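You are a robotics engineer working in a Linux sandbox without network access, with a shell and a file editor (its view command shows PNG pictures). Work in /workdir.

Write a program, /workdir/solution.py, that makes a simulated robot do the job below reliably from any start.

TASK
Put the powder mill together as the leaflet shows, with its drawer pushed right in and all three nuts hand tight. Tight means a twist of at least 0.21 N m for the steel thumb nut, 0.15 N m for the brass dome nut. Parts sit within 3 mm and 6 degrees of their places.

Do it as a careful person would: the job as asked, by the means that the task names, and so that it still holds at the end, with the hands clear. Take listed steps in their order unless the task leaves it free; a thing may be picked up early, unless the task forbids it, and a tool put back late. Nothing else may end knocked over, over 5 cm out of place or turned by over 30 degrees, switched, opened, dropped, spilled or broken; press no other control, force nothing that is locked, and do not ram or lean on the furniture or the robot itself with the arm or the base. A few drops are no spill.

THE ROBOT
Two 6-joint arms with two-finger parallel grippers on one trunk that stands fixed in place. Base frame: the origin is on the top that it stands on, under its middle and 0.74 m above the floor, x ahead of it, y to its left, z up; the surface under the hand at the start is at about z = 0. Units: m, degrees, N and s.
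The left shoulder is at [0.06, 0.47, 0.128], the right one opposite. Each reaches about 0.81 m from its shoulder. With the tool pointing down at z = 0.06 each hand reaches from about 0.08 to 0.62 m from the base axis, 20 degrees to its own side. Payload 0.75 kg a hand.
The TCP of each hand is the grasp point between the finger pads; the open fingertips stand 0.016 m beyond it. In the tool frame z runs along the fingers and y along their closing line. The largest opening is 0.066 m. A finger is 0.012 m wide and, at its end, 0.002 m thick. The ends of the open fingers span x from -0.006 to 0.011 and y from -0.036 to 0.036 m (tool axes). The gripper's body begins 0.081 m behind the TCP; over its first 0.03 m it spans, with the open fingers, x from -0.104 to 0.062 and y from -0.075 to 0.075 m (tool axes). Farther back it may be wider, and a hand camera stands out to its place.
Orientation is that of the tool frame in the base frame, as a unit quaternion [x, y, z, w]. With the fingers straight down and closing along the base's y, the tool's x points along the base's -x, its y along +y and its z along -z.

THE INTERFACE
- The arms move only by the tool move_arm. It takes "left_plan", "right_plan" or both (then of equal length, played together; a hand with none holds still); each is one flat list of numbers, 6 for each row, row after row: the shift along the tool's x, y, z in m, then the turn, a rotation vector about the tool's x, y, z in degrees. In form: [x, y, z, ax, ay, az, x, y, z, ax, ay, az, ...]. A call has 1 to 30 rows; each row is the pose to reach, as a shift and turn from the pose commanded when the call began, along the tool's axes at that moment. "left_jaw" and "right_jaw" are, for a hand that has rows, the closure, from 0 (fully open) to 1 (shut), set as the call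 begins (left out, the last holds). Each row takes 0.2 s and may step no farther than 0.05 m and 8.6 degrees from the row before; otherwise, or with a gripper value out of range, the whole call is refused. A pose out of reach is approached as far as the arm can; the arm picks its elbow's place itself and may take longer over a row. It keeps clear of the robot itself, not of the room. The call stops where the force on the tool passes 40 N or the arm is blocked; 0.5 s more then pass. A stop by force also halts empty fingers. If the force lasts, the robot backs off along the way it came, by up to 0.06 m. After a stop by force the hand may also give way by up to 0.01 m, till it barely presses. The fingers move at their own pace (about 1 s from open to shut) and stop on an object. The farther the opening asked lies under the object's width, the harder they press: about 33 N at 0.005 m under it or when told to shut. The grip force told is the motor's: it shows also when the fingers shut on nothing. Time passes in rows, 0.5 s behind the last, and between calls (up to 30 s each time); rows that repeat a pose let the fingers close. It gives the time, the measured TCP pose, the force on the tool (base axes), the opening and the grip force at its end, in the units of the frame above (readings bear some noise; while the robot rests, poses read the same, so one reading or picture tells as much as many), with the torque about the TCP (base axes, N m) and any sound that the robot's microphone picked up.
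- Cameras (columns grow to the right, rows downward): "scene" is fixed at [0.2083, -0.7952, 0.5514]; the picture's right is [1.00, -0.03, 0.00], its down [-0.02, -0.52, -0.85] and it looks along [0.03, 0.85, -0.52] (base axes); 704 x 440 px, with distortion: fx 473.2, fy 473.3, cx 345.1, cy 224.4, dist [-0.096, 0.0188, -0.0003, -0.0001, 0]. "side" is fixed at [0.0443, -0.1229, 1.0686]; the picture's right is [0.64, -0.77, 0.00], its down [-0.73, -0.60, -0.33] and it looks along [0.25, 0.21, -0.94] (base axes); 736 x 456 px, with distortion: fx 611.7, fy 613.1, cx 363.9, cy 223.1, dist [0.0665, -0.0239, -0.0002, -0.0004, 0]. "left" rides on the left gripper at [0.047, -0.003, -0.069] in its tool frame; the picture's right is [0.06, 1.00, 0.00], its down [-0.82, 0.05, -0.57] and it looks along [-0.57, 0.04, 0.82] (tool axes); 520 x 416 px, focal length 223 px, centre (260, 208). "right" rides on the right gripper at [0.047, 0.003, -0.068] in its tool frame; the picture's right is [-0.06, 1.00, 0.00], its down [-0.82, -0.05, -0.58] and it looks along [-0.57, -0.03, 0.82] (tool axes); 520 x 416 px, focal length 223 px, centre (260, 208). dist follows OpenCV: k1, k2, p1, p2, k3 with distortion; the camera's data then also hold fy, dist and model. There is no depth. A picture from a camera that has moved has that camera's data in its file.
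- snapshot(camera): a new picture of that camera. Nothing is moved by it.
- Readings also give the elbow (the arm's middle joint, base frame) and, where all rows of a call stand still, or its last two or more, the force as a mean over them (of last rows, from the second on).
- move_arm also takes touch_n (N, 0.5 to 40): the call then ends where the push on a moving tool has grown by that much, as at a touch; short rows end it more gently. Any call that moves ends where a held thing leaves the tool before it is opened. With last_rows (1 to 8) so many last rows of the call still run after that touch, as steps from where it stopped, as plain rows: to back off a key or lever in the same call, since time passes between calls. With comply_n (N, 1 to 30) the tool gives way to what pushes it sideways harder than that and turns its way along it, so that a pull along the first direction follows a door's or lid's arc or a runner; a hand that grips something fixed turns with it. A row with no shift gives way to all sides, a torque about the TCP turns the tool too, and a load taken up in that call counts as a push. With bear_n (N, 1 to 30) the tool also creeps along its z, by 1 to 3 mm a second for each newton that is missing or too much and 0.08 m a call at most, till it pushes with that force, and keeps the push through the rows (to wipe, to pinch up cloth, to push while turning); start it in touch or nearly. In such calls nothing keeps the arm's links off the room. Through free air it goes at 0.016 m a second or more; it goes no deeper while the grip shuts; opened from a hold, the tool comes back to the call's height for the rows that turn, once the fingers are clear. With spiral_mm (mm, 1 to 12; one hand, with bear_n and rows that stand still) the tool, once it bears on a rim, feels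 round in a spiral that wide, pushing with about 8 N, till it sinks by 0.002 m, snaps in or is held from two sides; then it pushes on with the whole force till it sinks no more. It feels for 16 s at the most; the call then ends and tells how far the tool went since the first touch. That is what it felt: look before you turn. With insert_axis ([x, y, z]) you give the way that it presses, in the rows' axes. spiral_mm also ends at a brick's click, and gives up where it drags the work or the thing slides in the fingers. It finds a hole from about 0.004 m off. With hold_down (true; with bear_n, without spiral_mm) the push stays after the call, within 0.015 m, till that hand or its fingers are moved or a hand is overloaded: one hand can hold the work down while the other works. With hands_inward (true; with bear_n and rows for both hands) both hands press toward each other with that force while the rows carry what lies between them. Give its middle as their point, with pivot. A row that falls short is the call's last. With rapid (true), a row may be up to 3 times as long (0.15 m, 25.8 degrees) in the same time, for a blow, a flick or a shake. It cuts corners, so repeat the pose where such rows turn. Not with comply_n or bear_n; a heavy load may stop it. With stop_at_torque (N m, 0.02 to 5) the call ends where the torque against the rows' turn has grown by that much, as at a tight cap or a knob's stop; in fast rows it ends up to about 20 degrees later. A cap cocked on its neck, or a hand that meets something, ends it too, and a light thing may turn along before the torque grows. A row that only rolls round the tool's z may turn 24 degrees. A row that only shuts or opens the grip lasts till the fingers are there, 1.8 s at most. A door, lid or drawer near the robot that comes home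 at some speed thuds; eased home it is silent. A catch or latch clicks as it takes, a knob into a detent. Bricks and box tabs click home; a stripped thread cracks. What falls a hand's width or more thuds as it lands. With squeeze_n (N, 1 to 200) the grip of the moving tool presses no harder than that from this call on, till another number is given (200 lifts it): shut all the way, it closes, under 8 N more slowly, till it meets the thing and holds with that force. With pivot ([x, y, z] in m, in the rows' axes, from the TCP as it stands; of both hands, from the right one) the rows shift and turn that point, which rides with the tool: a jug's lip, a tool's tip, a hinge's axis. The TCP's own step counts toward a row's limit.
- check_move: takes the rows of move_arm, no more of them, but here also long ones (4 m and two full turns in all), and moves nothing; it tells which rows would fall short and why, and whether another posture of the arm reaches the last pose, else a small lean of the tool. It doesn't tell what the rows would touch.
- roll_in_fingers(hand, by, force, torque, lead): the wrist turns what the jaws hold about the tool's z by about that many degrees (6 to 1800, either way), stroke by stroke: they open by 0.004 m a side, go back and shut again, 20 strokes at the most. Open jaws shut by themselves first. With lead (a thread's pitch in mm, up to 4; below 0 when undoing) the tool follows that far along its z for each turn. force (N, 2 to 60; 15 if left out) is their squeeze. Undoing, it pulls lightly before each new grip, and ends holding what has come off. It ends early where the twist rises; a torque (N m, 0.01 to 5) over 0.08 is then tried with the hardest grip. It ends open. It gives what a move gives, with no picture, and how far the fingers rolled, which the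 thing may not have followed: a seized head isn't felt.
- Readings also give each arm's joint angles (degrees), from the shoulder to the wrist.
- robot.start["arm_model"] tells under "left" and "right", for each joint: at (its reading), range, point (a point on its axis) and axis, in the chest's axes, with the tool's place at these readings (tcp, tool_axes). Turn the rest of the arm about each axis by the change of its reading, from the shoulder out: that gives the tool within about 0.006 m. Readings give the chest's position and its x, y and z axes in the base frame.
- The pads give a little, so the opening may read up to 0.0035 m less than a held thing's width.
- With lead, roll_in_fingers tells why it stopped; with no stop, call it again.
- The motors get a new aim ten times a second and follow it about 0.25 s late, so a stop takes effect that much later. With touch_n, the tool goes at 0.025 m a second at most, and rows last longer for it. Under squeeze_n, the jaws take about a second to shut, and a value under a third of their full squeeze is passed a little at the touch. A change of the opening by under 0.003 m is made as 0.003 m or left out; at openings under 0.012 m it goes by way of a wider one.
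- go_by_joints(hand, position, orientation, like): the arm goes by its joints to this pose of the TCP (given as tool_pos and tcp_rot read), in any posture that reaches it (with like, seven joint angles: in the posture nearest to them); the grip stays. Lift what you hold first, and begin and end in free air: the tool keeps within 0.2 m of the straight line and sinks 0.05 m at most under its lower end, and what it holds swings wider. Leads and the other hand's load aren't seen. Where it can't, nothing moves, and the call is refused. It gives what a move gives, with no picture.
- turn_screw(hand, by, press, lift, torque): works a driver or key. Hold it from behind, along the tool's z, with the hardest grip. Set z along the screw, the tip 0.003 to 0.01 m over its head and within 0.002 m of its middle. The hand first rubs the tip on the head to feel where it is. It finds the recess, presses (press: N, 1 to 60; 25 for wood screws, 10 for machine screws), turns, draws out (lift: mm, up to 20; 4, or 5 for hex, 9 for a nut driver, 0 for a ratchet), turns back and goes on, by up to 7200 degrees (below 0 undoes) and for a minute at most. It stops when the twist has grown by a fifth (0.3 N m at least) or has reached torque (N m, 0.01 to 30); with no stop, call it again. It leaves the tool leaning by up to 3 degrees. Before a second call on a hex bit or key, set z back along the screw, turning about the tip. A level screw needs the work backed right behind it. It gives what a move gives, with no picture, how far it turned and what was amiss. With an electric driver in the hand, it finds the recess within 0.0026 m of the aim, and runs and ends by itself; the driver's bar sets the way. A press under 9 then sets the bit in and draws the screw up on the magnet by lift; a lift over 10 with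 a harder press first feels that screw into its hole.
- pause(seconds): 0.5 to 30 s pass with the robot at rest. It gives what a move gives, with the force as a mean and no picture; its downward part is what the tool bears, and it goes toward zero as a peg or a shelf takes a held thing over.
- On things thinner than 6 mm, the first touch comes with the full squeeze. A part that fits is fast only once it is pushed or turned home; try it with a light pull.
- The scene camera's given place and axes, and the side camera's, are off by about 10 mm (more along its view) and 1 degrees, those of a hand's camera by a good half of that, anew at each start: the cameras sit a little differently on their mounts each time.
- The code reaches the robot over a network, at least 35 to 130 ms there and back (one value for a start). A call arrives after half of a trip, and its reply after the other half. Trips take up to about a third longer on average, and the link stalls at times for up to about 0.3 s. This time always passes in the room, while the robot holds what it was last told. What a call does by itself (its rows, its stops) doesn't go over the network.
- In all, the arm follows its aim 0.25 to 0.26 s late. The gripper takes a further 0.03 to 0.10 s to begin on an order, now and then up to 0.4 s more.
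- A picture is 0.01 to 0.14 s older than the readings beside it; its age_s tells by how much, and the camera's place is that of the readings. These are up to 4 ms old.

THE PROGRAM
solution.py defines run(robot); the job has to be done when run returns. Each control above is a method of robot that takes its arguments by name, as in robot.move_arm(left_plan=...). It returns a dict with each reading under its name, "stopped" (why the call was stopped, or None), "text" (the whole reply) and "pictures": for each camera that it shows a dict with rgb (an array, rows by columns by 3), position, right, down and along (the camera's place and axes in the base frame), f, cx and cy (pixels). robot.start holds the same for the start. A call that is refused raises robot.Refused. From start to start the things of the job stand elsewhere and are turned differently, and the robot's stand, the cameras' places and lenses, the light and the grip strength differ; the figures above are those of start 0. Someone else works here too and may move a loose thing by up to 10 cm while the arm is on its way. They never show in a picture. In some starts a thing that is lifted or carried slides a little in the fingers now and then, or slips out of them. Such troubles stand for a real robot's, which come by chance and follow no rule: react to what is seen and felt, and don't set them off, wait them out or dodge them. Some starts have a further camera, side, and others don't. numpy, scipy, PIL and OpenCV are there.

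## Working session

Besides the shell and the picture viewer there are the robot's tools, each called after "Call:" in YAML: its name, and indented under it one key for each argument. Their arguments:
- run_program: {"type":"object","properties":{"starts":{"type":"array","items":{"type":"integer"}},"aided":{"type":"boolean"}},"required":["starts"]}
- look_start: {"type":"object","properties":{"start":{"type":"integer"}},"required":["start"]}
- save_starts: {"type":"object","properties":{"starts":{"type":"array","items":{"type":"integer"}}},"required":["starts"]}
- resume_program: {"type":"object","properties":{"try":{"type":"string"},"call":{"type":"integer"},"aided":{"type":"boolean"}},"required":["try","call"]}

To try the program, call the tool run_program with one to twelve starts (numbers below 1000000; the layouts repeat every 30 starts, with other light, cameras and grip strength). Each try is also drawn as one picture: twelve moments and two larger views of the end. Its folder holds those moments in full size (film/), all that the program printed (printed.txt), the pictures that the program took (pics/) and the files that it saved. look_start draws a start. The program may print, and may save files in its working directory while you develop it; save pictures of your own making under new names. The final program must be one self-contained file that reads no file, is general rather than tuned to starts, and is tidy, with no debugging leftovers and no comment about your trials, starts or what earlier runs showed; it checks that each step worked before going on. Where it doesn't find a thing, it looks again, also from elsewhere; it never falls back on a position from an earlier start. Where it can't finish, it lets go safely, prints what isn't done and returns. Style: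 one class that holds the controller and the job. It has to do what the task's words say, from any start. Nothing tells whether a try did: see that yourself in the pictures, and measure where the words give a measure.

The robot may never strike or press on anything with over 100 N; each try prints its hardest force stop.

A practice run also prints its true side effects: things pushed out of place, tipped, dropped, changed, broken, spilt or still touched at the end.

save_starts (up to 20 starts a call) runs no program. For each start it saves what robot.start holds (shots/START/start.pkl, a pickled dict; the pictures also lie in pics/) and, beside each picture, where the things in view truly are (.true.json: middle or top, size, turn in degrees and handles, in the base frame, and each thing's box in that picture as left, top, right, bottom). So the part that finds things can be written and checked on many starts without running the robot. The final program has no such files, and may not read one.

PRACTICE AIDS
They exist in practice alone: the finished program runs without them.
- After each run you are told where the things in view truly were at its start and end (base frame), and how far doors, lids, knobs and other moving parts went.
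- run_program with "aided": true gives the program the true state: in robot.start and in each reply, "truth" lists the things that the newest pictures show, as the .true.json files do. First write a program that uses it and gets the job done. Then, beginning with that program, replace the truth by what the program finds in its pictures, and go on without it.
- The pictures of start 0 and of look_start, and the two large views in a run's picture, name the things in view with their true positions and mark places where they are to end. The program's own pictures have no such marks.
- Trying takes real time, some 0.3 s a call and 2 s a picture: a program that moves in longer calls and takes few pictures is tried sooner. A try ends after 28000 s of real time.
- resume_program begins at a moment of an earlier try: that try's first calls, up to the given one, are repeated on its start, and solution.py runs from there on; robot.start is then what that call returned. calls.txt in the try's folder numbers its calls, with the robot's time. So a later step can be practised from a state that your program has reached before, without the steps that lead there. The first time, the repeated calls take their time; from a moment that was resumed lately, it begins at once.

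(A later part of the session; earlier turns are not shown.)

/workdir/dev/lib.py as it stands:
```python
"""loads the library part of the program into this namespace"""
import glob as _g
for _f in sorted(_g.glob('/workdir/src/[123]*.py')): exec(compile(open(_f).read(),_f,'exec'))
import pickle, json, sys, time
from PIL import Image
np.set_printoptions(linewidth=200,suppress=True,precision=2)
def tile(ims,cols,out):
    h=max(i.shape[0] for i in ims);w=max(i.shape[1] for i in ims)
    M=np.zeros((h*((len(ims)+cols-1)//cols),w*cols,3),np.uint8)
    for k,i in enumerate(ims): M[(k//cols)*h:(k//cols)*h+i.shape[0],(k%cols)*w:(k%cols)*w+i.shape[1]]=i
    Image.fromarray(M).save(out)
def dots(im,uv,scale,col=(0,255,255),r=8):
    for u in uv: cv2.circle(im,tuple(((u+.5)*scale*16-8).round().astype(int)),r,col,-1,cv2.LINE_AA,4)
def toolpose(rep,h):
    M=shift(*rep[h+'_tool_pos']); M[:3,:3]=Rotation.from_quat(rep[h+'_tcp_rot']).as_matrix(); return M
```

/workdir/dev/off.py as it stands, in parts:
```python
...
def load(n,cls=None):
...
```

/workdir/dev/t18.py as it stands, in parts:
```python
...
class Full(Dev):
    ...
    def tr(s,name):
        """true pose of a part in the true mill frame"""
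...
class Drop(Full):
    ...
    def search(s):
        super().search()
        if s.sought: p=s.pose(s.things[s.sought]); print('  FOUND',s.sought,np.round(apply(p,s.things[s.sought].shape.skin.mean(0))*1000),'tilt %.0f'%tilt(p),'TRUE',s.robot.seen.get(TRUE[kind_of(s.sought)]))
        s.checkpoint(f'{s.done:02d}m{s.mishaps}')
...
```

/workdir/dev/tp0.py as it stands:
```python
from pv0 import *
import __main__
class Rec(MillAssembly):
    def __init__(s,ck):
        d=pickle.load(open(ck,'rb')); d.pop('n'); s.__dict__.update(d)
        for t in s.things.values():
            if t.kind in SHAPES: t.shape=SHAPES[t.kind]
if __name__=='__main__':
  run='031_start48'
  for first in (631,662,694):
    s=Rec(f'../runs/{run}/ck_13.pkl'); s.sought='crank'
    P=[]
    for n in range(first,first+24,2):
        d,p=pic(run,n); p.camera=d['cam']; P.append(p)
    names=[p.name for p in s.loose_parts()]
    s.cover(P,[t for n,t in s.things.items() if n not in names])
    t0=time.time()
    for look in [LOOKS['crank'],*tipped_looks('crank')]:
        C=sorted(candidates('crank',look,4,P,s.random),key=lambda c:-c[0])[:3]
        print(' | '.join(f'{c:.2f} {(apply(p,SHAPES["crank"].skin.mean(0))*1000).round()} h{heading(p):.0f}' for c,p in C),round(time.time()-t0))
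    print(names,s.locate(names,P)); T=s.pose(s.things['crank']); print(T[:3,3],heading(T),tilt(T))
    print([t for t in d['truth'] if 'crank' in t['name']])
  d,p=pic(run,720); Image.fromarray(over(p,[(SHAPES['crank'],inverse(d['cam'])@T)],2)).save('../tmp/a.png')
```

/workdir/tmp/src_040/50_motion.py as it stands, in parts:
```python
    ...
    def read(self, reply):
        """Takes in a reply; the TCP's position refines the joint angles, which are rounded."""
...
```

View /workdir/runs/043_start119/film.png

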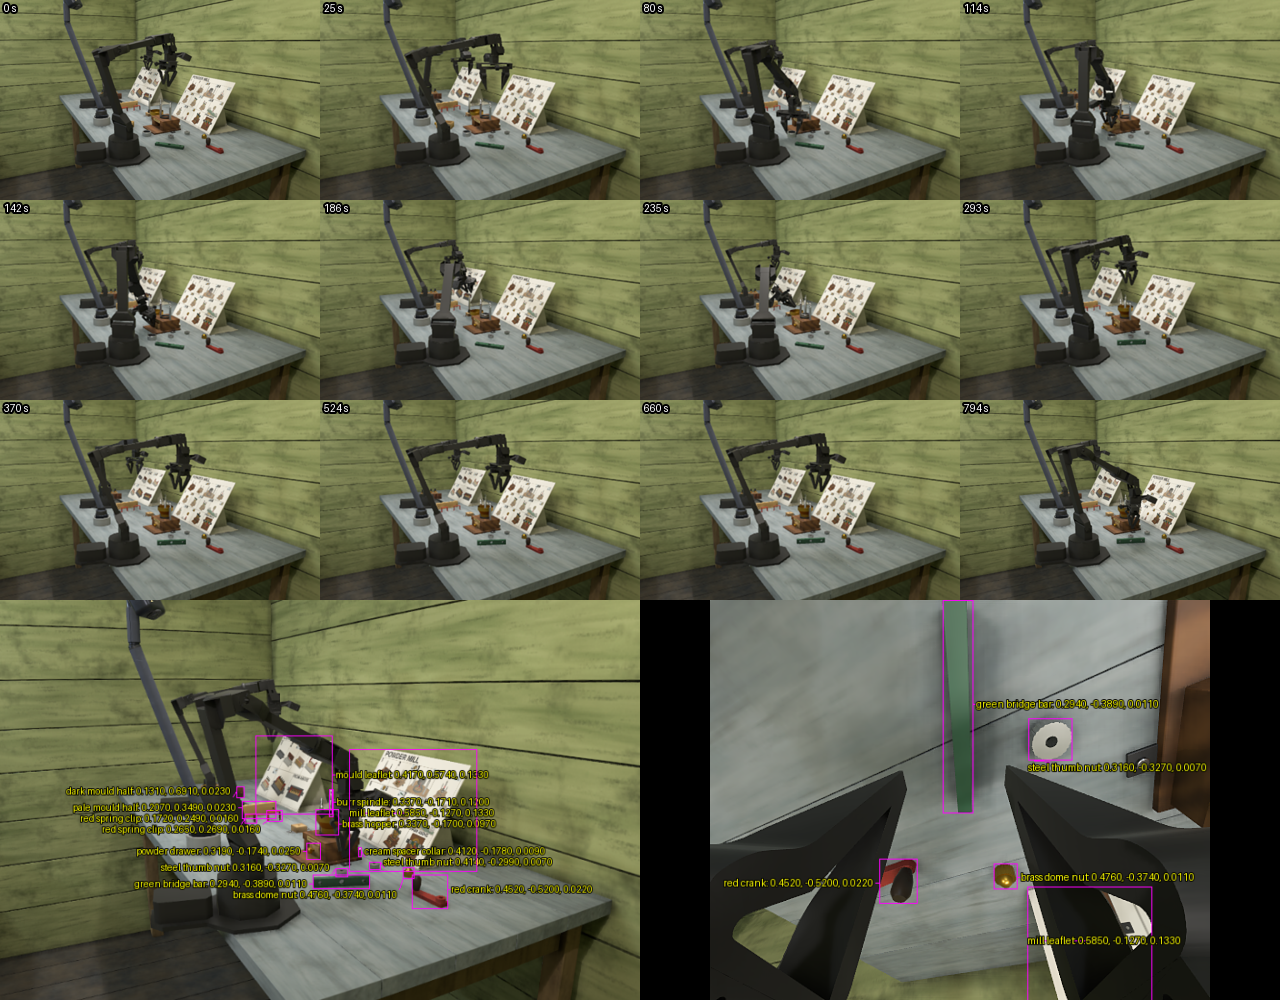

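```bash
cd /workdir/runs; grep -h "slipped" 0*_start*/printed.txt | grep -v '^!!' | sed 's/^#[0-9]* //' | sort | uniq -c; ls -d 0*_start* | wc -l; grep -l "slipped" 0*_start*/printed.txt | tr '\n' ' '
```

```text
      1 push the drawer in: the drawer slipped out of the fingers
      4 put in the bridge bar: the bridge bar slipped out of the fingers
      1 put in the collar: the collar slipped out of the fingers
      2 put in the crank: the crank slipped out of the fingers
      2 put in the dome nut: the dome nut slipped out of the fingers
      4 put in the hopper: the hopper slipped out of the fingers
      3 put in the ring burr: the ring burr slipped out of the fingers
     10 put in the spindle: the spindle slipped out of the fingers
      8 put in the thumb nut 1: the thumb nut 1 slipped out of the fingers
      5 put in the thumb nut 2: the thumb nut 2 slipped out of the fingers
      2 start the drawer: the drawer slipped out of the fingers
      1 start the drawer: the ring burr slipped out of the fingers
174
025_start33/printed.txt 028_start30/printed.txt 028_start37/printed.txt 028_start40/printed.txt 028_start41/printed.txt 031_start43/printed.txt 031_start45/printed.txt 031_start48/printed.txt 033_start55/printed.txt 033_start62/printed.txt 035_start72/printed.txt 035_start74/printed.txt 035_start75/printed.txt 035_start76/printed.txt 035_start77/printed.txt 035_start78/printed.txt 035_start79/printed.txt 037_start81/printed.txt 037_start89/printed.txt 037_start90/printed.txt 037_start91/printed.txt 039_start87/printed.txt 039_start89/printed.txt 040_start1000/printed.txt 040_start1004/printed.txt 040_start1009/printed.txt 041_start1009/printed.txt 041_start101/printed.txt 041_start95/printed.txt 041_start98/printed.txt 041_start99/printed.txt 042_start94/printed.txt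 043_start153/printed.txt 043_start155/printed.txt 
```

View /workdir/runs/043_start150/film.png

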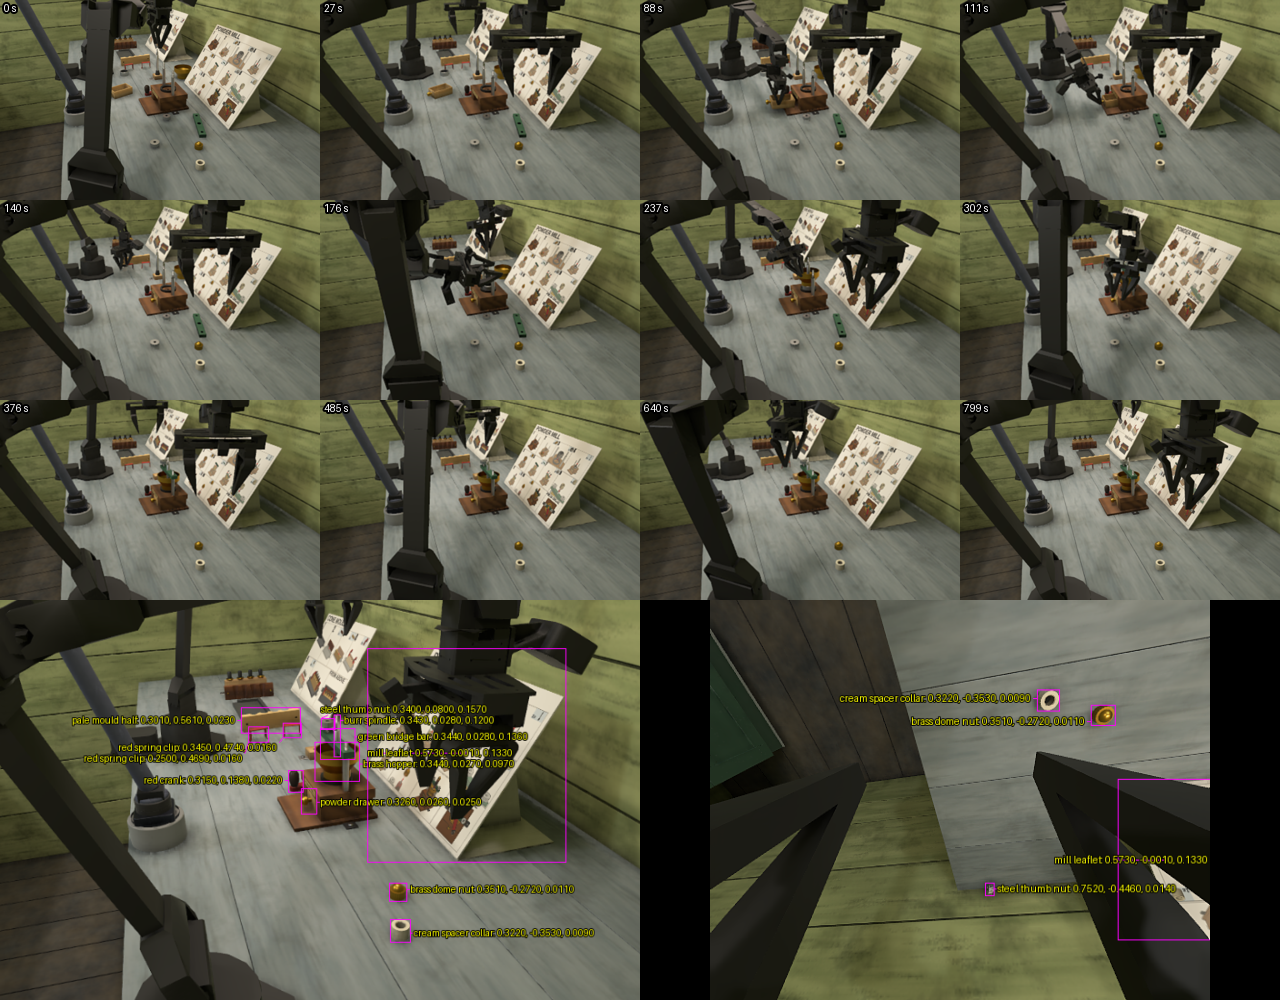

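```bash
cd /workdir/runs; for s in 157 160; do echo "=== $s"; awk '/===== start the drawer/,/===== push the drawer/' 043_start$s/log.txt | grep -v -E "fit |settle" | cut -c1-170 | head -70; done
```

```text
=== 157
===== start the drawer # 35
 take collar right pinch [ 0.  0. 10.] cost 0.0+4.3+0.0
  taken w 0.0221 true [-120.   -31.9    0. ] y117 t0 est [-119.4  -31.4    0. ] y-175 t0.0
     load true [-120.2  -28.9   31. ] y117 t0 est [-119.3  -29.    30.9] y-175 t0.8 w 0.0221
     load true [-182.4 -128.5   24. ] y27 t1 est [-182.8 -128.5   25.1] y95 t0.8 w 0.0221
     load true [-180.5 -126.4   17. ] y26 t0 est [-180.9 -127.1   17.5] y95 t0.5 w 0.0221
  press left 0.8 F [-1.9, -14.6, 6.4] off [ 0.7 -0.2  0.8 -0.3  0.8 -0.1]
     load true [-180.5 -126.4    0. ] y26 t1 est [-180.3 -126.4    0.8] y95 t0.6 w 0.0221
  let go collar w 0.0221
 take drawer left pinch [-20.   0.  24.] cost 0.0+1.1+1.4
  taken w 0.0548 true [-38.1 140.    0. ] y-68 t0 est [-37.4 140.6  -0. ] y-68 t0.0
     load true [-38.1 140.   31. ] y-68 t0 est [-37.3 140.2  30. ] y-68 t0.5 w 0.0548
     load true [-107.5   -0.6   20. ] y0 t5 est [-108.    -0.1   23. ] y0 t4.6 w 0.0548
     load true [-106.5   -0.5   10. ] y0 t5 est [-106.8   -0.1   14.2] y-0 t5.1 w 0.0548
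  press left -0.4 F [-2.9, 7.4, 3.3] off [ 0.3 -0.9 -0.4  0.2  0.2  0.1]
  press left 5.9 F [-12.9, 23.1, 1.4] off [-6.  -1.7  0.3  0.2  0.3  0.3]
     load true [-93.4  -1.6   8. ] y0 t4 est [-93.1  -1.2  11. ] y0 t4.5 w 0.0548
     load true [-106.4   -1.5   12. ] y0 t4 est [-107.2   -0.4   15.1] y-0 t4.5 w 0.0548
  press left -0.9 F [-5.9, 15.3, 3.9] off [-0.1 -0.9 -0.9  0.3 -0.8 -0. ]
  press left 8.0 F [-14.9, 22.4, 1.8] off [-7.9 -2.6 -1.   0.3  0.6  0.1]
     load true [-95.3  -2.7   8. ] y0 t2 est [-94.3  -2.4   9.1] y0 t2.9 w 0.0548
     load true [-106.5   -0.5   12. ] y0 t4 est [-107.2   -0.3   15.4] y-0 t3.9 w 0.0548
  press left 0.1 F [0.0, 2.1, 4.3] off [ 0.3 -1.1  0.1  0.5 -1.3 -0.1]
  press left 6.5 F [-14.3, 22.3, 1.0] off [-6.5 -1.2  0.2  0.3  0.3 -0. ]
     load true [-93.4  -1.6   8. ] y0 t6 est [-94.2  -0.8  12.2] y-0 t5.5 w 0.0548
     load true [-106.5   -0.5   12. ] y0 t5 est [-106.9   -0.3   16. ] y-0 t4.9 w 0.0548
  press left -2.6 F [-6.2, 13.3, 2.3] off [ 0.2 -0.3 -2.6  0.6  0.  -0.3]
  press left 12.5 F [-12.1, 18.3, 0.6] off [-12.5  -0.9  -1.3   0.3   0.4   0.3]
     load true [-99.4  -1.    8. ] y0 t1 est [-97.7  -0.7   9.1] y-0 t0.9 w 0.0548
     load true [-106.5   -0.5   12. ] y0 t5 est [-107.6    0.6   15.7] y-0 t6.1 w 0.0548
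!! #127 start the drawer: the drawer catches at the opening
start the drawer: the drawer catches at the opening
     load true [-105.4   -1.4   44. ] y0 t5 est [-106.4   -1.    47.6] y-0 t5.2 w 0.0548
     load true [-166.3  192.9   24. ] y125 t1 est [-167.7  193.9   24.5] y125 t0.6 w 0.0548
     load true [-167.3  192.8   18. ] y125 t0 est [-168.4  195.    17.5] y125 t0.3 w 0.0548
  press left 0.5 F [-2.8, 6.9, 11.5] off [-2.8  0.3  0.5 -0.2 -1.   0.2]
     load true [-165.1  190.9    0. ] y125 t1 est [-167.1  192.7    0.3] y125 t0.8 w 0.0548
  let go drawer w 0.0548
 located drawer[182. 236.] ring burr[357. 378.] hopper[441. 197.] bridge bar[ 242. -104.] thumb nut 1[122.  -6.] thumb nut 2[ 328. -193.] collar[140. -80.] crank[  69. -1
 take drawer left pinch [-20.   0.  24.] cost 0.0+0.7+1.4
  taken w 0.0548 true [-165.1  190.9    0. ] y125 t0 est [-166.   192.6   -0. ] y125 t0.0
     load true [-164.1  191.    32. ] y125 t0 est [-165.5  192.4   31.4] y125 t0.3 w 0.0548
     load true [-106.5   -0.5   22. ] y0 t4 est [-107.5    0.4   25.7] y0 t4.6 w 0.0548
     load true [-105.4   -1.4   12. ] y0 t5 est [-106.4   -0.7   15.8] y0 t5.2 w 0.0548
  press left 0.6 F [-5.0, 12.4, 2.1] off [ 0.4 -0.7  0.6  0.5  0.3  0.1]
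  press left 5.2 F [-2.4, -3.2, 7.9] off [-5.  -1.3 -1.9 -0.1  0.2 -0.3]
     load true [-92.4  -1.5   8. ] y0 t2 est [-91.8  -0.9   9.3] y-0 t2.5 w 0.0548
     load true [-106.5   -0.5   13. ] y0 t4 est [-107.2   -0.    16. ] y-0 t3.7 w 0.0548
  press left -0.9 F [-1.6, 5.5, 3.8] off [ 1.2 -1.1 -0.8 -0.3 -1.5 -0.1]
  press left 6.3 F [-15.5, 22.6, -4.8] off [-6.2 -1.6 -0.9  0.1  0.5  0.2]
     load true [-92.4  -1.5   8. ] y0 t2 est [-92.3  -1.3   9.3] y0 t2.3 w 0.0548
     load true [-106.5   -0.5   13. ] y0 t5 est [-106.7   -0.2   16.3] y-0 t4.1 w 0.0548
  press left 1.9 F [-2.3, 4.7, -3.3] off [-0.2  0.1  1.9  0.8 -0.6 -0.4]
  press left 7.2 F [-7.5, 4.5, 7.4] off [-7.3 -1.6  0.2  0.2  0.6  0.2]
     load true [-94.4  -1.7   8. ] y0 t6 est [-95.5  -1.6  12.3] y0 t5.7 w 0.0548
     load true [-106.4   -1.5   12. ] y0 t5 est [-107.1   -0.6   15.9] y0 t4.7 w 0.0548
  press left -2.5 F [-4.8, 10.3, 3.9] off [ 0.6 -0.4 -2.5  0.2 -0.2  0. ]
  press left 6.7 F [-15.2, 22.4, 1.7] off [-6.7 -1.4 -0.7  0.5  0.6 -0.2]
     load true [-93.4  -1.6   8. ] y0 t1 est [-92.5  -1.3   7.9] y-0 t1.5 w 0.0548
     load true [-106.5   -0.5   14. ] y0 t4 est [-106.3    0.    16.6] y0 t3.8 w 0.0548
!! #239 start the drawer: the drawer catches at the opening
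start the drawer: the drawer catches at the opening
     load true [-106.4   -1.5   43. ] y0 t4 est [-106.5   -1.5   45.8] y0 t3.7 w 0.0548
     load true [-167.5  195.8   23. ] y125 t0 est [-168.7  197.    22.5] y125 t0.1 w 0.0548
     load true [-167.4  194.8   16. ] y125 t0 est [-168.4  195.4   15.7] y125 t0.6 w 0.0548
  press left 0.7 F [-6.7, 7.3, 14.5] off [-1.2  0.9  0.7  0.4 -1.   0.3]
     load true [-167.3  192.8    0. ] y125 t0 est [-168.4  193.9    0.1] y125 t0.5 w 0.0548
  let go drawer w 0.0548
 located drawer[181. 238.] ring burr[358. 377.] hopper[441. 197.] bridge bar[ 242. -104.] thumb nut 1[ 328. -193.] thumb nut 2[122.  -6.] collar[141. -79.] crank[  68. -1
 take drawer left pinch [-20.   0.  24.] cost 0.1+0.7+1.4
=== 160
===== start the drawer # 35
 take bridge bar right pinch [0. 0. 6.] cost 0.0+1.2+0.0
!! #39 start the drawer: the bridge bar is not where it was
start the drawer: the bridge bar is not where it was
 located drawer[217. 105.] ring burr[324. 154.] hopper[417.  63.] bridge bar[  88. -199.] thumb nut 1[178. -58.] thumb nut 2[ 266. -219.] collar[ 300. -358.] crank[387. -
 take thumb nut 1 right pinch [0. 0. 7.] cost 0.0+2.2+0.0
  taken w 0.027 true [-131.5  -10.3    0. ] y-170 t0 est [-129.5  -11.8   -0. ] y159 t0.0
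     load true [-131.5  -10.3   30. ] y-170 t0 est [-130.   -11.1   29.7] y159 t0.7 w 0.027
     load true [-107.6 -148.3   24. ] y129 t0 est [-103.7 -150.    24.7] y99 t0.2 w 0.027
     load true [-108.3 -150.4   16. ] y130 t0 est [-104.1 -152.    16.7] y99 t0.4 w 0.0267
  press left 0.4 F [-3.9, -7.8, 10.0] off [ 1.   0.1  0.4  0.1  0.9 -0. ]
     load true [-107.6 -148.3    0. ] y130 t1 est [-104.2 -150.5    0.5] y99 t1.0 w 0.0267
  let go thumb nut 1 w 0.0267
 take drawer left pinch [-20.   0.  24.] cost 0.0+1.2+1.4
  taken w 0.0549 true [-118.4  157.8    0. ] y-44 t0 est [-117.8  156.1    0. ] y-44 t0.0
     load true [-117.1  156.    30. ] y-44 t0 est [-116.2  153.8   30.5] y-44 t1.0 w 0.0549
     load true [-107.1   -0.9   20. ] y-1 t6 est [-106.3   -0.2   23.5] y-0 t5.7 w 0.0549
     load true [-108.4    0.9   13. ] y-1 t4 est [-106.2    0.5   15.9] y-0 t4.5 w 0.0549
  press left -0.6 F [-2.5, 11.5, 4.2] off [ 1.1 -0.4 -0.5  0.6 -0.5 -0.1]
  press left 6.5 F [-3.0, 0.1, 6.5] off [-6.6 -0.9  0.4  0.3  0.4  0.2]
     load true [-95.9  -1.    8. ] y-0 t5 est [-94.2  -0.9  11.1] y0 t5.1 w 0.0549
     load true [-108.4    1.1   14. ] y-0 t4 est [-106.4    0.3   16.1] y0 t4.1 w 0.0549
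  press left -1.4 F [-0.2, 2.9, 1.6] off [ 0.9 -0.5 -1.3  0.4 -0.9  0.3]
  press left 6.4 F [-8.7, 16.1, 3.7] off [-6.5 -1.1  0.7  0.5  0.5  0.4]
     load true [-95.9  -1.    8. ] y-0 t4 est [-93.7  -1.2  10.3] y0 t4.2 w 0.0549
     load true [-108.4    0.9   12. ] y-1 t5 est [-106.7    0.4   14.8] y-0 t5.2 w 0.0549
  press left -0.3 F [-3.3, 10.5, 1.8] off [ 0.9 -0.  -0.3  0.3  0.2 -0.1]
  press left 5.6 F [-11.1, 25.1, 0.7] off [-5.5 -0.4 -0.4  0.6  0.6  0.3]
     load true [-94.9  -0.9   8. ] y-0 t5 est [-93.2  -0.6  11.8] y0 t5.2 w 0.0549
     load true [-108.1   -0.9   14. ] y-0 t5 est [-106.9   -1.    16.9] y0 t5.1 w 0.0549
  press left -0.2 F [-3.3, 12.8, 4.0] off [-0.  -0.9 -0.2  0.7  0.2  0.2]
  press left 6.7 F [-9.8, 18.2, 3.5] off [-6.9 -1.   2.   0.2  0.6  0.1]
     load true [-95.9  -1.    8. ] y-0 t3 est [-93.5  -1.1  10.1] y0 t3.9 w 0.0549
     load true [-108.2    0.1   13. ] y-0 t5 est [-106.6   -0.9   15.7] y-0 t5.0 w 0.0549
!! #163 start the drawer: the drawer catches at the opening
start the drawer: the drawer catches at the opening
     load true [-106.9   -1.9   47. ] y-1 t4 est [-105.    -1.8   49.9] y0 t4.8 w 0.0549
     load true [-121.1  209.5   26. ] y129 t0 est [-122.5  209.2   25. ] y129 t0.3 w 0.0549
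     load true [-121.2  210.5   17. ] y129 t0 est [-122.   210.2   17. ] y129 t0.3 w 0.0549
  press left 0.1 F [-1.1, 2.8, 8.1] off [-1.3 -0.1  0.1 -0.2 -1.2 -0.4]
     load true [-120.8  208.6    0. ] y128 t1 est [-121.8  208.9    0. ] y129 t1.1 w 0.0549
  let go drawer w 0.0549
 located drawer[221. 159.] ring burr[324. 155.] hopper[417.  65.] bridge bar[  87. -199.] thumb nut 1[ 179. -198.] thumb nut 2[ 266. -218.] collar[ 299. -357.] crank[386.
 take drawer left pinch [-20.   0.  24.] cost 0.4+0.7+1.4
  taken w 0.0549 true [-120.8  208.6    0. ] y128 t0 est [-121.7  208.3    0. ] y129 t0.0
     load true [-120.8  208.6   31. ] y128 t0 est [-121.3  208.2   30.4] y129 t0.1 w 0.0549
     load true [-107.4    1.2   22. ] y-0 t5 est [-106.4    2.1   25.4] y0 t5.3 w 0.0549
     load true [-108.4    0.9   14. ] y-1 t4 est [-106.3    0.8   16.4] y-0 t4.7 w 0.0549
  press left -0.7 F [1.4, -4.4, 5.6] off [ 1.1 -0.4 -0.6  0.1 -0.3 -0.2]
  press left -1.4 F [-7.7, 25.3, -1.0] off [ 1.4 -0.1  0.3  0.  -0.2  0.1]
  press left -1.9 F [-8.2, 25.8, -2.3] off [ 1.9 -0.2 -0.8 -0.1 -0.2  0.1]
     load true [-69.8   0.1   8. ] y-0 t1 est [-65.5  -0.3   7.9] y0 t0.2 w 0.0549
  let go drawer w 0.0549
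== checkpoint 03 call 253 t=370.0
===== push the drawer in # 253
```

```bash
cd /workdir/runs; cat > ../dev/dr1.py <<'EOF'
import glob,re,numpy as np
rows=[]
for f in sorted(glob.glob('0[34]*_start*/log.txt')):
    t=open(f).read()
    m=re.search(r'===== start the drawer(.*?)(===== |\Z)',t,re.S)
    if not m: continue
    L=[l for l in m.group(1).split('\n') if 'fit ' not in l and 'settle' not in l]
    cur=None;n=0
    for i,l in enumerate(L):
        if l.startswith(' take'): cur=l.split()[1:3]
        if cur and cur[0]=='drawer' and 'load true' in l and 'press' in L[i-1] and 'press' in L[i-2]:
            v=re.findall(r'\[([^\]]*)\]',l); tr=np.array(v[0].split(),float); es=np.array(v[1].split(),float)
            rows.append((f[:14],cur[1],n,tr[0]>-86,tr[0],tr[1],es[1])); n+=1
for arm in('left','right'):
    R=[r for r in rows if r[1]==arm]
    print(arm,'first tries',sum(r[2]==0 for r in R),'ok',sum(r[2]==0 and r[3] for r in R),'later',sum(r[2]>0 for r in R),'ok',sum(r[2]>0 and r[3] for r in R))
    print(' caught:',[(r[0][9:],r[4],r[5],r[6]) for r in R if not r[3]])
EOF
python ../dev/dr1.py | sed 's/np.float64//g'; ls 043_start119/pics | sed -n '95,112p'; sed -n 1,30p ../dev/ov4.py; cat ../dev/t18.py
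```

```text
left first tries 60 ok 48 later 26 ok 12
 caught: [('55/lo', (-90.5), (-1.5), (-0.5)), ('57/lo', (-94.3), (0.0), (-1.5)), ('57/lo', (-94.3), (0.0), (-1.5)), ('64/lo', (-96.7), (-1.7), (-2.3)), ('73/lo', (-94.3), (-0.6), (-1.2)), ('73/lo', (-95.2), (-1.7), (-2.0)), ('83/lo', (-91.0), (-1.7), (-1.0)), ('85/lo', (-92.5), (-2.5), (-2.3)), ('103/l', (-92.4), (-0.3), (-0.4)), ('94/lo', (-94.8), (-0.6), (-1.9)), ('108/l', (-91.2), (-2.4), (-1.6)), ('108/l', (-97.2), (-4.5), (-3.3)), ('117/l', (-94.3), (-1.0), (-1.1)), ('117/l', (-96.3), (-2.0), (-1.8)), ('157/l', (-93.4), (-1.6), (-1.2)), ('157/l', (-95.3), (-2.7), (-2.4)), ('157/l', (-93.4), (-1.6), (-0.8)), ('157/l', (-99.4), (-1.0), (-0.7)), ('157/l', (-92.4), (-1.5), (-0.9)), ('157/l', (-92.4), (-1.5), (-1.3)), ('157/l', (-94.4), (-1.7), (-1.6)), ('157/l', (-93.4), (-1.6), (-1.3)), ('160/l', (-95.9), (-1.0), (-0.9)), ('160/l', (-95.9), (-1.0), (-1.2)), ('160/l', (-94.9), (-0.9), (-0.6)), ('160/l', (-95.9), (-1.0), (-1.1))]
right first tries 32 ok 32 later 0 ok 0
 caught: []
182_right.json
182_right.png
186_left.json
186_left.png
187_right.json
187_right.png
192_left.json
192_left.png
193_right.json
193_right.png
198_left.json
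198_left.png
199_right.json
199_right.png
203_left.json
203_left.png
204_right.json
204_right.png
"""ov4.py scale x0,y0,x1,y1 run:n ... : crops, plain over marked"""
import sys,pickle,numpy as np,cv2
from lib import tile,dots
A=[];B=[]; sc=float(sys.argv[1]); x0,y0,x1,y1=map(int,sys.argv[2].split(','))
for a in sys.argv[3:]:
    run,n=a.split(':'); d=pickle.load(open(f'/workdir/runs/{run}/ov/{int(n):04d}.pkl','rb')); im=cv2.resize(d['rgb'][y0:y1,x0:x1],None,fx=sc,fy=sc,interpolation=cv2.INTER_CUBIC); im=(255*(im/255)**.75).astype(np.uint8); A.append(im.copy())
    dots(im,d['edges']-[x0,y0],sc,r=9); cv2.putText(im,a,(5,20),0,.6,(255,255,0),2); B.append(im)
tile(A+B,len(A),'/workdir/tmp/a.png')
TRUE={v:k for k,v in NAMES.items()}
class Full(Dev):
    done=0
    def steps(s): return [(t,s.logged(t,f)) for t,f in super().steps()[s.done:UNTIL]]
    def logged(s,t,f):
        def g():
            try: f()
            except (Mishap,s.robot.Refused) as m: print(f'!! #{s.robot.n} {t}: {m}'); raise
        return g
    def tr(s,name):
        """true pose of a part in the true mill frame"""
        T=[truepose(t) if abs(t['tilt'])<60 else None for t in s.robot.truth or [] if t['name']==TRUE.get(kind_of(name))]
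        if not hasattr(s,'M'):
            for t in s.robot.truth or []:
                if t['name']=='burr spindle' and t['foot_top_z'][0]<.01: s.M=shift(*t['centre'][:2])@turn('z',t['yaw']+90)@shift(-.04,-.275)
        if not T or not hasattr(s,'M') or name not in s.things: return '-'
        e=inverse(s.pose(s.things['mill']))@s.pose(s.things[name]); L=[t for t in s.robot.truth if t['name']==TRUE[kind_of(name)]]
        t=min(L,key=lambda t:np.linalg.norm((inverse(s.M)@truepose(t))[:3,3]-e[:3,3])); P=inverse(s.M)@truepose(t)
        return f'true {np.round(P[:3,3]*1000,1)} y{heading(P):.0f} t{t["tilt"]} est {np.round(e[:3,3]*1000,1)} y{heading(e):.0f} t{tilt(e):.1f}'
    def attempt(s,title,step):
        print('=====',title,'#',s.robot.n,flush=True); r=super().attempt(title,step)
        if r and title!='let go':
            s.done+=1; s.flush(); s.checkpoint(f'{s.done:02d}')
        return r
    def look(s,arm):
        p=super().look(arm); s.tr('spindle'); return p
    def take(s,part,g):
        print(f' take {part.name} {g.arm.name} pinch {g.hold.point*1000} cost {g.cost:.1f}+{g.take:.1f}+{g.put:.1f}'); super().take(part,g); print('  taken w',g.arm.width,s.tr(part.name))
    def check_load(s,arm,*a):
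        try: super().check_load(arm,*a)
        finally:
            if arm.load: print('     load',s.tr(arm.load.name),'w',arm.width)
    def press(s,arm,*a,**k):
        r=super().press(arm,*a,**k); print(f'  press left {r*1000:.1f} F',s.robot.last[arm.name+'_force'],'off',np.round(s.offset(arm.load,a[0])*U,1)); return r
    def confirm(s,arm,part,seat):
        try: super().confirm(arm,part,seat)
        finally: print('  CONFIRM',part.name,s.tr(part.name))
    def twist_felt(s,arm,reply):
        r=super().twist_felt(arm,reply); print(f'    twist {r:.2f} wound {s.wound(arm):.0f} w {arm.width} tcp',np.round(apply(inverse(s.pose(s.things["mill"])),s.pose(arm)[:3,3])*1000,1)); return r
    def draw_up(s,arm,nut,idle):
        r=super().draw_up(arm,nut,idle); print(f'  DRAWN {np.round(r,2)} idle {idle:.2f}'); return r
    def grip_nut(s,arm,name,*a):
        super().grip_nut(arm,name,*a); print('   regrip w',arm.width,s.tr(name))
    def locate(s,names,pics):
        r=super().locate(names,pics); print(' located',*[f'{n}{np.round(s.pose(s.things[n])[:2,3]*1000)}' for n in names if n not in r],'missing',r); return r
    def settle(s,arm,goal,*a,**k):
        n=s.robot.n; super().settle(arm,goal,*a,**k); p=a[1] if len(a)>1 else k.get('point',np.zeros(3))
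        print(f'    settle {s.robot.n-n} err',np.round((apply(s.pose(arm),p)-apply(goal,p))*1000,1),'rot %.1f elbow %.0f'%(np.linalg.norm(untwist(inverse(goal)@s.pose(arm))[3:]),arm.joints[2]))
    def crank_direction(s,arm):
        r=super().crank_direction(arm); print(f'  CRANK {r:.1f}',s.tr('crank')); return r
    lags=[]
    def drive(s,arm,path,width=None,free=True):
        j0=arm.joints; super().drive(arm,path,width,free); s.lags.append(dict(n=s.robot.n,arm=arm.name,j0=j0,goal=path[-1],prev=path[-2] if len(path)>1 else j0,aim=arm.aim,j1=arm.joints,free=free,load=arm.load and arm.load.name,lag=arm.trim))
    def checkpoint(s,tag):
        super().checkpoint(tag); pickle.dump(s.lags,open('lags.pkl','wb'))
    def let_go(s,arm):
        print('  let go',arm.load.name,'w',arm.width); return super().let_go(arm)
def run(robot): guarded(Full(robot),Full.run)
NDROP=4; SKIP=('tighten','turn the crank'); POOL=['spindle',*LOOSE_PARTS]
class Drop(Full):
    armed=None
    def __init__(s,robot):
        super().__init__(robot)
        if not RESUME:
            r=np.random.default_rng(int(abs(sum(robot.start['left_tool_pos']))*1e4)+int(robot.start['pictures']['left']['rgb'].sum()))
            s.drops={str(n):int(r.integers(3,16)) for n in r.permutation(POOL)[:NDROP]}; print('!! drops',s.drops)
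    def steps(s): return [(t,(lambda:None) if t.startswith(SKIP) else f) for t,f in super().steps()]
    def bring(s,arm,*a):
        s.armed=s.drops.pop(arm.load.name,None); return super().bring(arm,*a)
    def send(s,arm,aims,width=None):
        if s.armed and arm.load:
            row,s.armed=s.armed,None; aims=subdivide(arm.side,[arm.aim,*aims],.048,8.3)[1:]
            super().send(arm,aims[:max(1,min(row,len(aims)-4))]); print('  DROP',arm.load.name,np.round(s.pose(arm.load)[:3,3]*1000))
            load,arm.load=arm.load,None
            super().send(arm,[arm.aim]*2,min(.066,arm.hold.width+.025)); arm.load=load
            super().send(arm,[arm.aim]*2,0); print('!! drop failed')
        return super().send(arm,aims,width)
    def search(s):
        super().search()
        if s.sought: p=s.pose(s.things[s.sought]); print('  FOUND',s.sought,np.round(apply(p,s.things[s.sought].shape.skin.mean(0))*1000),'tilt %.0f'%tilt(p),'TRUE',s.robot.seen.get(TRUE[kind_of(s.sought)]))
        s.checkpoint(f'{s.done:02d}m{s.mishaps}')
    def look(s,arm):
        p=super().look(arm); d={}
        for t in s.robot.truth or []: d.setdefault(t['name'],[]).append((t['centre'],t['yaw'],t['tilt']))
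        s.robot.seen.update(d); return p
def run(robot): guarded(Drop(robot),Drop.run)
```

```bash
cd /workdir/dev; ls ../runs/043_start119/pics | grep png | tr '\n' ' ' | cut -c1-2500; echo; ls ../runs/043_start119/ov | tr '\n' ' '; sed -n 1,80p devhead.py 2>/dev/null; cat build.py; ls
```

```text
000_left.png 000_right.png 000_scene.png 000_side.png 004_left.png 006_left.png 009_right.png 011_right.png 014_right.png 016_right.png 018_right.png 021_right.png 023_right.png 025_right.png 028_left.png 030_left.png 032_left.png 035_left.png 037_left.png 039_left.png 042_right.png 044_right.png 050_right.png 052_right.png 058_right.png 065_right.png 070_right.png 072_right.png 077_right.png 079_right.png 086_right.png 103_right.png 108_right.png 111_right.png 116_right.png 138_right.png 142_right.png 144_right.png 149_right.png 152_right.png 154_right.png 157_right.png 162_right.png 166_right.png 169_right.png 173_right.png 181_left.png 182_right.png 186_left.png 187_right.png 192_left.png 193_right.png 198_left.png 199_right.png 203_left.png 204_right.png 212_left.png 213_right.png 216_left.png 221_right.png 224_right.png 230_right.png 232_right.png 237_right.png 243_right.png 246_right.png 254_right.png 257_right.png 260_right.png 262_right.png 267_right.png 274_right.png 276_right.png 279_right.png 281_right.png 283_right.png 285_right.png 288_left.png 290_left.png 293_left.png 295_left.png 297_left.png 299_left.png 302_right.png 308_right.png 310_right.png 312_right.png 314_right.png 317_right.png 319_right.png 321_right.png 323_right.png 326_left.png 328_left.png 330_left.png 333_left.png 335_left.png 337_left.png 339_left.png 341_left.png 345_right.png 351_right.png 353_right.png 355_right.png 357_right.png 359_right.png 362_right.png 364_right.png 366_right.png 369_left.png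 371_left.png 373_left.png 375_left.png 377_left.png 379_left.png 382_left.png 384_left.png 387_right.png 394_right.png 396_right.png 398_right.png 400_right.png 402_right.png 404_right.png 406_right.png 408_right.png 412_left.png 414_left.png 416_left.png 418_left.png 420_left.png 422_left.png 424_left.png 426_left.png 430_right.png 432_right.png 440_right.png 442_right.png 444_right.png 446_right.png 448_right.png 450_right.png 453_right.png 455_right.png 458_left.png 460_left.png 462_left.png 464_left.png 466_left.png 468_left.png 470_left.png 472_left.png 476_right.png 478_right.png 486_right.png 488_right.png 490_right.png 492_right.png 494_right.png 496_right.png 498_right.png 500_right.png 504_left.png 506_left.png 508_left.png 510_left.png 512_left.png 514_left.png 516_left.png 518_left.png 522_right.png 528_right.png 530_right.png 532_right.png 534_right.png 536_right.png 538_right.png 540_right.png 542_right.png 545_left.png 547_left.png 550_left.png 552_left.png 554_l

0012.pkl 0014.pkl 0016.pkl 0018.pkl 0020.pkl 0022.pkl 0024.pkl 0026.pkl 0028.pkl 0030.pkl 0032.pkl 0034.pkl 0036.pkl 0038.pkl 0043.pkl 0045.pkl 0050.pkl 0056.pkl 0060.pkl 0062.pkl 0066.pkl 0068.pkl 0074.pkl 0089.pkl 0093.pkl 0096.pkl 0100.pkl 0120.pkl 0123.pkl 0125.pkl 0130.pkl 0132.pkl 0134.pkl 0137.pkl 0142.pkl 0145.pkl 0148.pkl 0151.pkl 0158.pkl 0159.pkl 0163.pkl 0164.pkl 0169.pkl 0170.pkl 0174.pkl 0175.pkl 0179.pkl 0180.pkl 0187.pkl 0188.pkl 0191.pkl 0195.pkl 0198.pkl 0204.pkl 0206.pkl 0210.pkl 0216.pkl 0219.pkl 0226.pkl 0229.pkl 0232.pkl 0234.pkl 0238.pkl 0245.pkl 0247.pkl 0249.pkl 0251.pkl 0253.pkl 0255.pkl 0258.pkl 0260.pkl 0262.pkl 0264.pkl 0266.pkl 0268.pkl 0270.pkl 0276.pkl 0278.pkl 0280.pkl 0282.pkl 0284.pkl 0286.pkl 0288.pkl 0290.pkl 0293.pkl 0295.pkl 0297.pkl 0299.pkl 0301.pkl 0303.pkl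 0305.pkl 0307.pkl 0310.pkl 0316.pkl 0318.pkl 0320.pkl 0322.pkl 0324.pkl 0326.pkl 0328.pkl 0330.pkl 0333.pkl 0335.pkl 0337.pkl 0339.pkl 0341.pkl 0343.pkl 0345.pkl 0347.pkl 0350.pkl 0356.pkl 0358.pkl 0360.pkl 0362.pkl 0364.pkl 0366.pkl 0368.pkl 0370.pkl 0373.pkl 0375.pkl 0377.pkl 0379.pkl 0381.pkl 0383.pkl 0385.pkl 0387.pkl 0390.pkl 0392.pkl 0400.pkl 0402.pkl 0404.pkl 0406.pkl 0408.pkl 0410.pkl 0412.pkl 0414.pkl 0417.pkl 0419.pkl 0421.pkl 0423.pkl 0425.pkl 0427.pkl 0429.pkl 0431.pkl 0434.pkl 0436.pkl 0444.pkl 0446.pkl 0448.pkl 0450.pkl 0452.pkl 0454.pkl 0456.pkl 0458.pkl 0461.pkl 0463.pkl 0465.pkl 0467.pkl 0469.pkl 0471.pkl 0473.pkl 0475.pkl 0478.pkl 0484.pkl 0486.pkl 0488.pkl 0490.pkl 0492.pkl 0494.pkl 0496.pkl 0498.pkl 0501.pkl 0503.pkl 0505.pkl 0507.pkl 0509.pkl 0511.pkl 0513.pkl 0515.pkl 0518.pkl 0524.pkl 0526.pkl 0528.pkl 0530.pkl 0532.pkl 0534.pkl 0536.pkl 0538.pkl 0541.pkl 0543.pkl 0545.pkl 0547.pkl 0549.pkl 0551.pkl 0553.pkl 0555.pkl 0558.pkl import glob,sys
src=''.join(open(f).read() for f in sorted(glob.glob('/workdir/src/[1-9]*.py')))
if len(sys.argv)>1 and sys.argv[1]!='final':
    src+='\n'+open('/workdir/dev/harness.py').read()+'\n'+open('/workdir/dev/'+sys.argv[1]+'.py').read()
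    for a in sys.argv[2:]: src+='\n'+a+'\n'
compile(src,'solution.py','exec'); open('/workdir/solution.py','w').write(src); print(len(src.splitlines()),'lines')
__pycache__
base.py
build.py
cal0.py
chk0.py
cl0.py
close.py
col0.py
crop.py
dr1.py
er0.py
er1.py
er2.py
er3.py
er4.py
ex2.py
fd0.py
fd1.py
fd2.py
fing.py
fing2.py
fitgeo.py
fitgeo2.py
fix1.py
fix10.py
fix11.py
fix12.py
fix13.py
fix14.py
fix15.py
fix16.py
fix17.py
fix18.py
fix19.py
fix2.py
fix3.py
fix8.py
fix9.py
fr0.py
geo.py
harness.py
helpers.py
kerr.py
kin.py
kn0.py
kn1.py
lay.py
lc0.py
lc1.py
lc2.py
lens.py
lf.py
lf2.py
lg0.py
lg1.py
lg2.py
lg3.py
lg4.py
lg5.py
lib.py
mc1.py
mc2.py
mc3.py
mc4.py
mc5.py
mc6.py
mont.py
mt0.py
off.py
ov.py
ov2.py
ov3.py
ov4.py
ovs.py
pc.py
pl0.py
pl1.py
pl2.py
plf.py
pole.py
pr0.py
pr1.py
pr2.py
pr3.py
pr4.py
pr5.py
pv0.py
pv1.py
rd0.py
reach.py
refine.py
rough.py
sag0.py
sag1.py
sag2.py
st0.py
summ.sh
sv.py
sv10.py
sv2.py
sv3.py
sv4.py
sv5.py
sv6.py
sv9.py
t1.py
t10.py
t11.py
t12.py
t13.py
t14.py
t15.py
t16.py
t17.py
t18.py
t2.py
t3.py
t4.py
t5.py
t6.py
t7.py
t8.py
t9.py
tp0.py
tp1.py
tp2.py
tp3.py
vis.py
zoom.py
```

```bash
cd /workdir/dev; cat harness.py; cat tp3.py; python - <<'EOF'
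import json,cv2,numpy as np
from lib import tile
A=[]
for n in ('044_right','023_right','274_right','276_right','279_right','281_right','283_right','285_right'):
    f=f'/workdir/runs/043_start119/pics/{n}'; im=cv2.imread(f+'.png')[...,::-1]; c=json.load(open(f+'.json'))
    d=np.array([.294,-.389,.011])-c['position']; u=c['cx']+c['f']*d@c['right']/(d@c['along']); v=c['cy']+c['f']*d@c['down']/(d@c['along'])
    A.append(cv2.resize(cv2.getRectSubPix(np.ascontiguousarray(im),(130,130),(u,v)),None,fx=2.5,fy=2.5,interpolation=cv2.INTER_CUBIC))
tile(A,4,'/workdir/tmp/a.png')
EOF
```

```text
import pickle, os, time, traceback
from PIL import Image
np.set_printoptions(linewidth=200,suppress=True,precision=2)
U=np.array([1000,1000,1000,1,1,1.])
RESUME=None; VERBOSE=1; OVERLAY=True; MAXCALLS=1100; UNTIL=99; import sys
class Spy:
    def __init__(s,robot,n=0): s.r=robot; s.n=n; s.start=robot.start; s.Refused=robot.Refused; s.truth=robot.start.get('truth'); s.last=robot.start; s.wall={}; s.seen={}
    def __getattr__(s,k):
        f=getattr(s.r,k)
        def call(**a):
            s.n+=1
            if s.n>MAXCALLS: raise SystemExit('too many calls')
            t0=time.time(); rep=f(**a); w=s.wall.setdefault(k,[0,0]); w[0]+=1; w[1]+=time.time()-t0
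            if rep.get('truth'): s.truth=rep['truth']
            if 't' in rep: s.last=rep
            extra={x:v for x,v in rep.items() if not x.startswith(('left_','right_','chest','stopped in','stops so far')) and x not in('text','pictures','truth','t','taken') and 'allow a turn' not in x and v is not None}
            if extra: print(f'  #{s.n} {k}',str(extra)[:200])
            return rep
        return call
NAMES={'powder drawer':'drawer','ring burr':'ring burr','burr spindle':'spindle','brass hopper':'hopper','green bridge bar':'bridge bar','cream spacer collar':'collar','red crank':'crank','steel thumb nut':'thumb nut','brass dome nut':'dome nut'}
def truepose(t):
    k=NAMES[t['name']]; x,y=t['centre'][:2]; z=t['foot_top_z'][0]; yaw=t['yaw']
    if k=='drawer': return shift(x,y,z)@turn('z',yaw+90)@shift(x=.0087)
    if k=='crank': return shift(x,y,z)@turn('z',yaw)@shift(x=-.0367)
    return shift(x,y,z)@turn('z',yaw)
class Dev(MillAssembly):
    def __init__(s,robot):
        if RESUME:
            d=pickle.load(open(RESUME,'rb')); n=d.pop('n'); s.__dict__.update(d); s.robot=Spy(robot,n)
            for t in s.things.values():
                if t.kind in SHAPES: t.shape=SHAPES[t.kind]
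        else: super().__init__(Spy(robot))
        s.pic=None
    def checkpoint(s,tag):
        d={k:v for k,v in s.__dict__.items() if k not in('robot','pic')}; d['n']=s.robot.n
        sh={n:t.shape for n,t in s.things.items()}
        for t in s.things.values():
            if t.kind in SHAPES: t.shape=None
        pickle.dump(d,open(f'ck_{tag}.pkl','wb'))
        for n,t in s.things.items(): t.shape=sh[n]
        print(f'== checkpoint {tag} call {s.robot.n} t={s.robot.last["t"]}',flush=True)
    def fit(s,thing,picture,moved):
        r=super().fit(thing,picture,moved); s.fits.append(r.agreement); return r
    fits=[]
    def find(s,thing,picture,*a,**k):
        p0=inverse(s.pose(picture.arm.camera,picture))@s.pose(thing,picture); s.fits=[]
        r=super().find(thing,picture,*a,**k)
        d=untwist(inverse(p0)@inverse(s.pose(picture.arm.camera,picture))@s.pose(thing,picture))*U
        if max(s.fits)>-1 and (thing.name!='mill' or not r or np.abs(d).max()>2):
            print(f'  #{getattr(picture,"n",s.robot.n)} fit {thing.name} {r} a={np.round(s.fits,2)} d={np.round(d,1)}')
        return r
    def look(s,arm):
        s.flush(); s.pic=super().look(arm); s.pic.n=s.robot.n; return s.pic
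    def send(s,*a,**k):
        s.flush(); return super().send(*a,**k)
    def flush(s):
        p,s.pic=s.pic,None
        if p is None or not OVERLAY: return
        C=inverse(s.pose(p.arm.camera,p)); sc=[(t.shape,C@s.pose(t,p)) for t in s.things.values()]
        os.makedirs('ov',exist_ok=True)
        E=[project(p,apply(M,visible_edges(p,sh,M,sc[:k]+sc[k+1:])[0])) for k,(sh,M) in enumerate(sc)]
        pickle.dump(dict(rgb=p.rgb,free=np.packbits(p.free),focal=p.focal,edges=np.vstack([np.empty((0,2))]+E),poses={n:(t.kind,M) for (n,t),(_,M) in zip(s.things.items(),sc)},cam=inverse(C),tool=s.pose(p.arm,p),joints=p.joints[p.arm.name],arm=p.arm.name,width=p.width,truth=s.robot.truth),open(f'ov/{p.n:04d}.pkl','wb'))
    def report(s):
        for a in s.arms: print(a.name,'base',s.state[a.slot[:6]]*U,'off',s.state[a.slot[6:12]],'eye',s.state[a.camera.slot]*U,'trim',a.trim)
    def truth(s,kind):
        for t in s.robot.truth or []:
            if NAMES.get(t["name"])==kind and (kind!="thumb nut" or t["centre"][2]>.012):
                m=inverse(s.pose(s.things['mill'])) if 'mill' in s.things else np.eye(4)
                print('  truth',kind,'mill frame',np.round(apply(m,np.array(t['centre']))*1000,1),'z',t['foot_top_z'],'yaw',round(t['yaw']-heading(inverse(m)),1),'tilt',t['tilt'])
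def guarded(d,f):
    out=sys.stdout; sys.stdout=open('log.txt','w',buffering=1); t0=time.time(); c0=time.process_time()
    try: f(d)
    except (Exception,SystemExit): traceback.print_exc(file=sys.stdout); print('!! crashed',traceback.format_exc().splitlines()[-1])
    pickle.dump(getattr(d,'lags',[]),open('lags.pkl','wb'))
    d.flush(); print('!! calls',d.robot.n,'steps',getattr(d,'done',0),f'wall {time.time()-t0:.0f} cpu {time.process_time()-c0:.0f}',{k:(v[0],round(v[1])) for k,v in d.robot.wall.items()})
    sys.stdout.close(); sys.stdout=out
    print(*[l[3:130] for l in open('log.txt').read().splitlines() if l.startswith('!!')][-7:],sep='\n')
from tp0 import *
import os
for a in sys.argv[1:]:
    run,ck,last,sought=a.split(':'); s=Rec(f'../runs/{run}/ck_{ck}.pkl'); s.sought=sought; s.upset=set(); kind=kind_of(sought)
    N=[k for k in sorted(int(f[:4]) for f in os.listdir(f'../runs/{run}/ov')) if k<int(last)][-12:]; P=[]; T=[]
    for n in N:
        d,p=pic(run,n); p.camera=d['cam']; P.append(p); T+=[(t['centre'],t['yaw'],t['tilt']) for t in d['truth'] if NAMES.get(t['name'])==kind]
    names=[p.name for p in s.loose_parts()]+[sought]; s.cover(P,[t for n,t in s.things.items() if n not in names]); print(a,T[-1:]); t0=time.time(); B=[]
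    for look in [LOOKS[kind],*tipped_looks(kind)]:
        C=sorted((c for c in candidates(kind,look,4,P,s.random) if not s.clutter[cells(c[1][:3,3])]),key=lambda c:-c[0])[:2]; B+=C
        print('  t%3.0f'%tilt(look.rest),' | '.join(f'{c:.2f} {(apply(p,SHAPES[kind].skin.mean(0))*1000).round()} t{tilt(p):.0f}' for c,p in C))
    print('  time',round(time.time()-t0))
    if os.path.exists(f'../runs/{run}/ov/{int(last):04d}.pkl'):
        d,p=pic(run,int(last)); p.arm=Record(camera=Record(parent=None,anchor=d['cam'],slot=s.new_slot(spread(1,1,1.2,.2,.2,.2))))
        part=s.add_thing(sought,kind,max(B,key=lambda c:c[0])[1]); skin=apply(s.pose(part),part.shape.skin); D=spread_of(shift(*-skin.mean(0))@s.pose(part),spread(1,1,.5,1,1,1))
        print('  close',[round(s.fit(part,p,k*D).agreement,2) for k in (9,81)],s.find(part,p,.3,9*D,(1,3)),apply(s.pose(part),part.shape.skin.mean(0))*1000,tilt(s.pose(part)))
```

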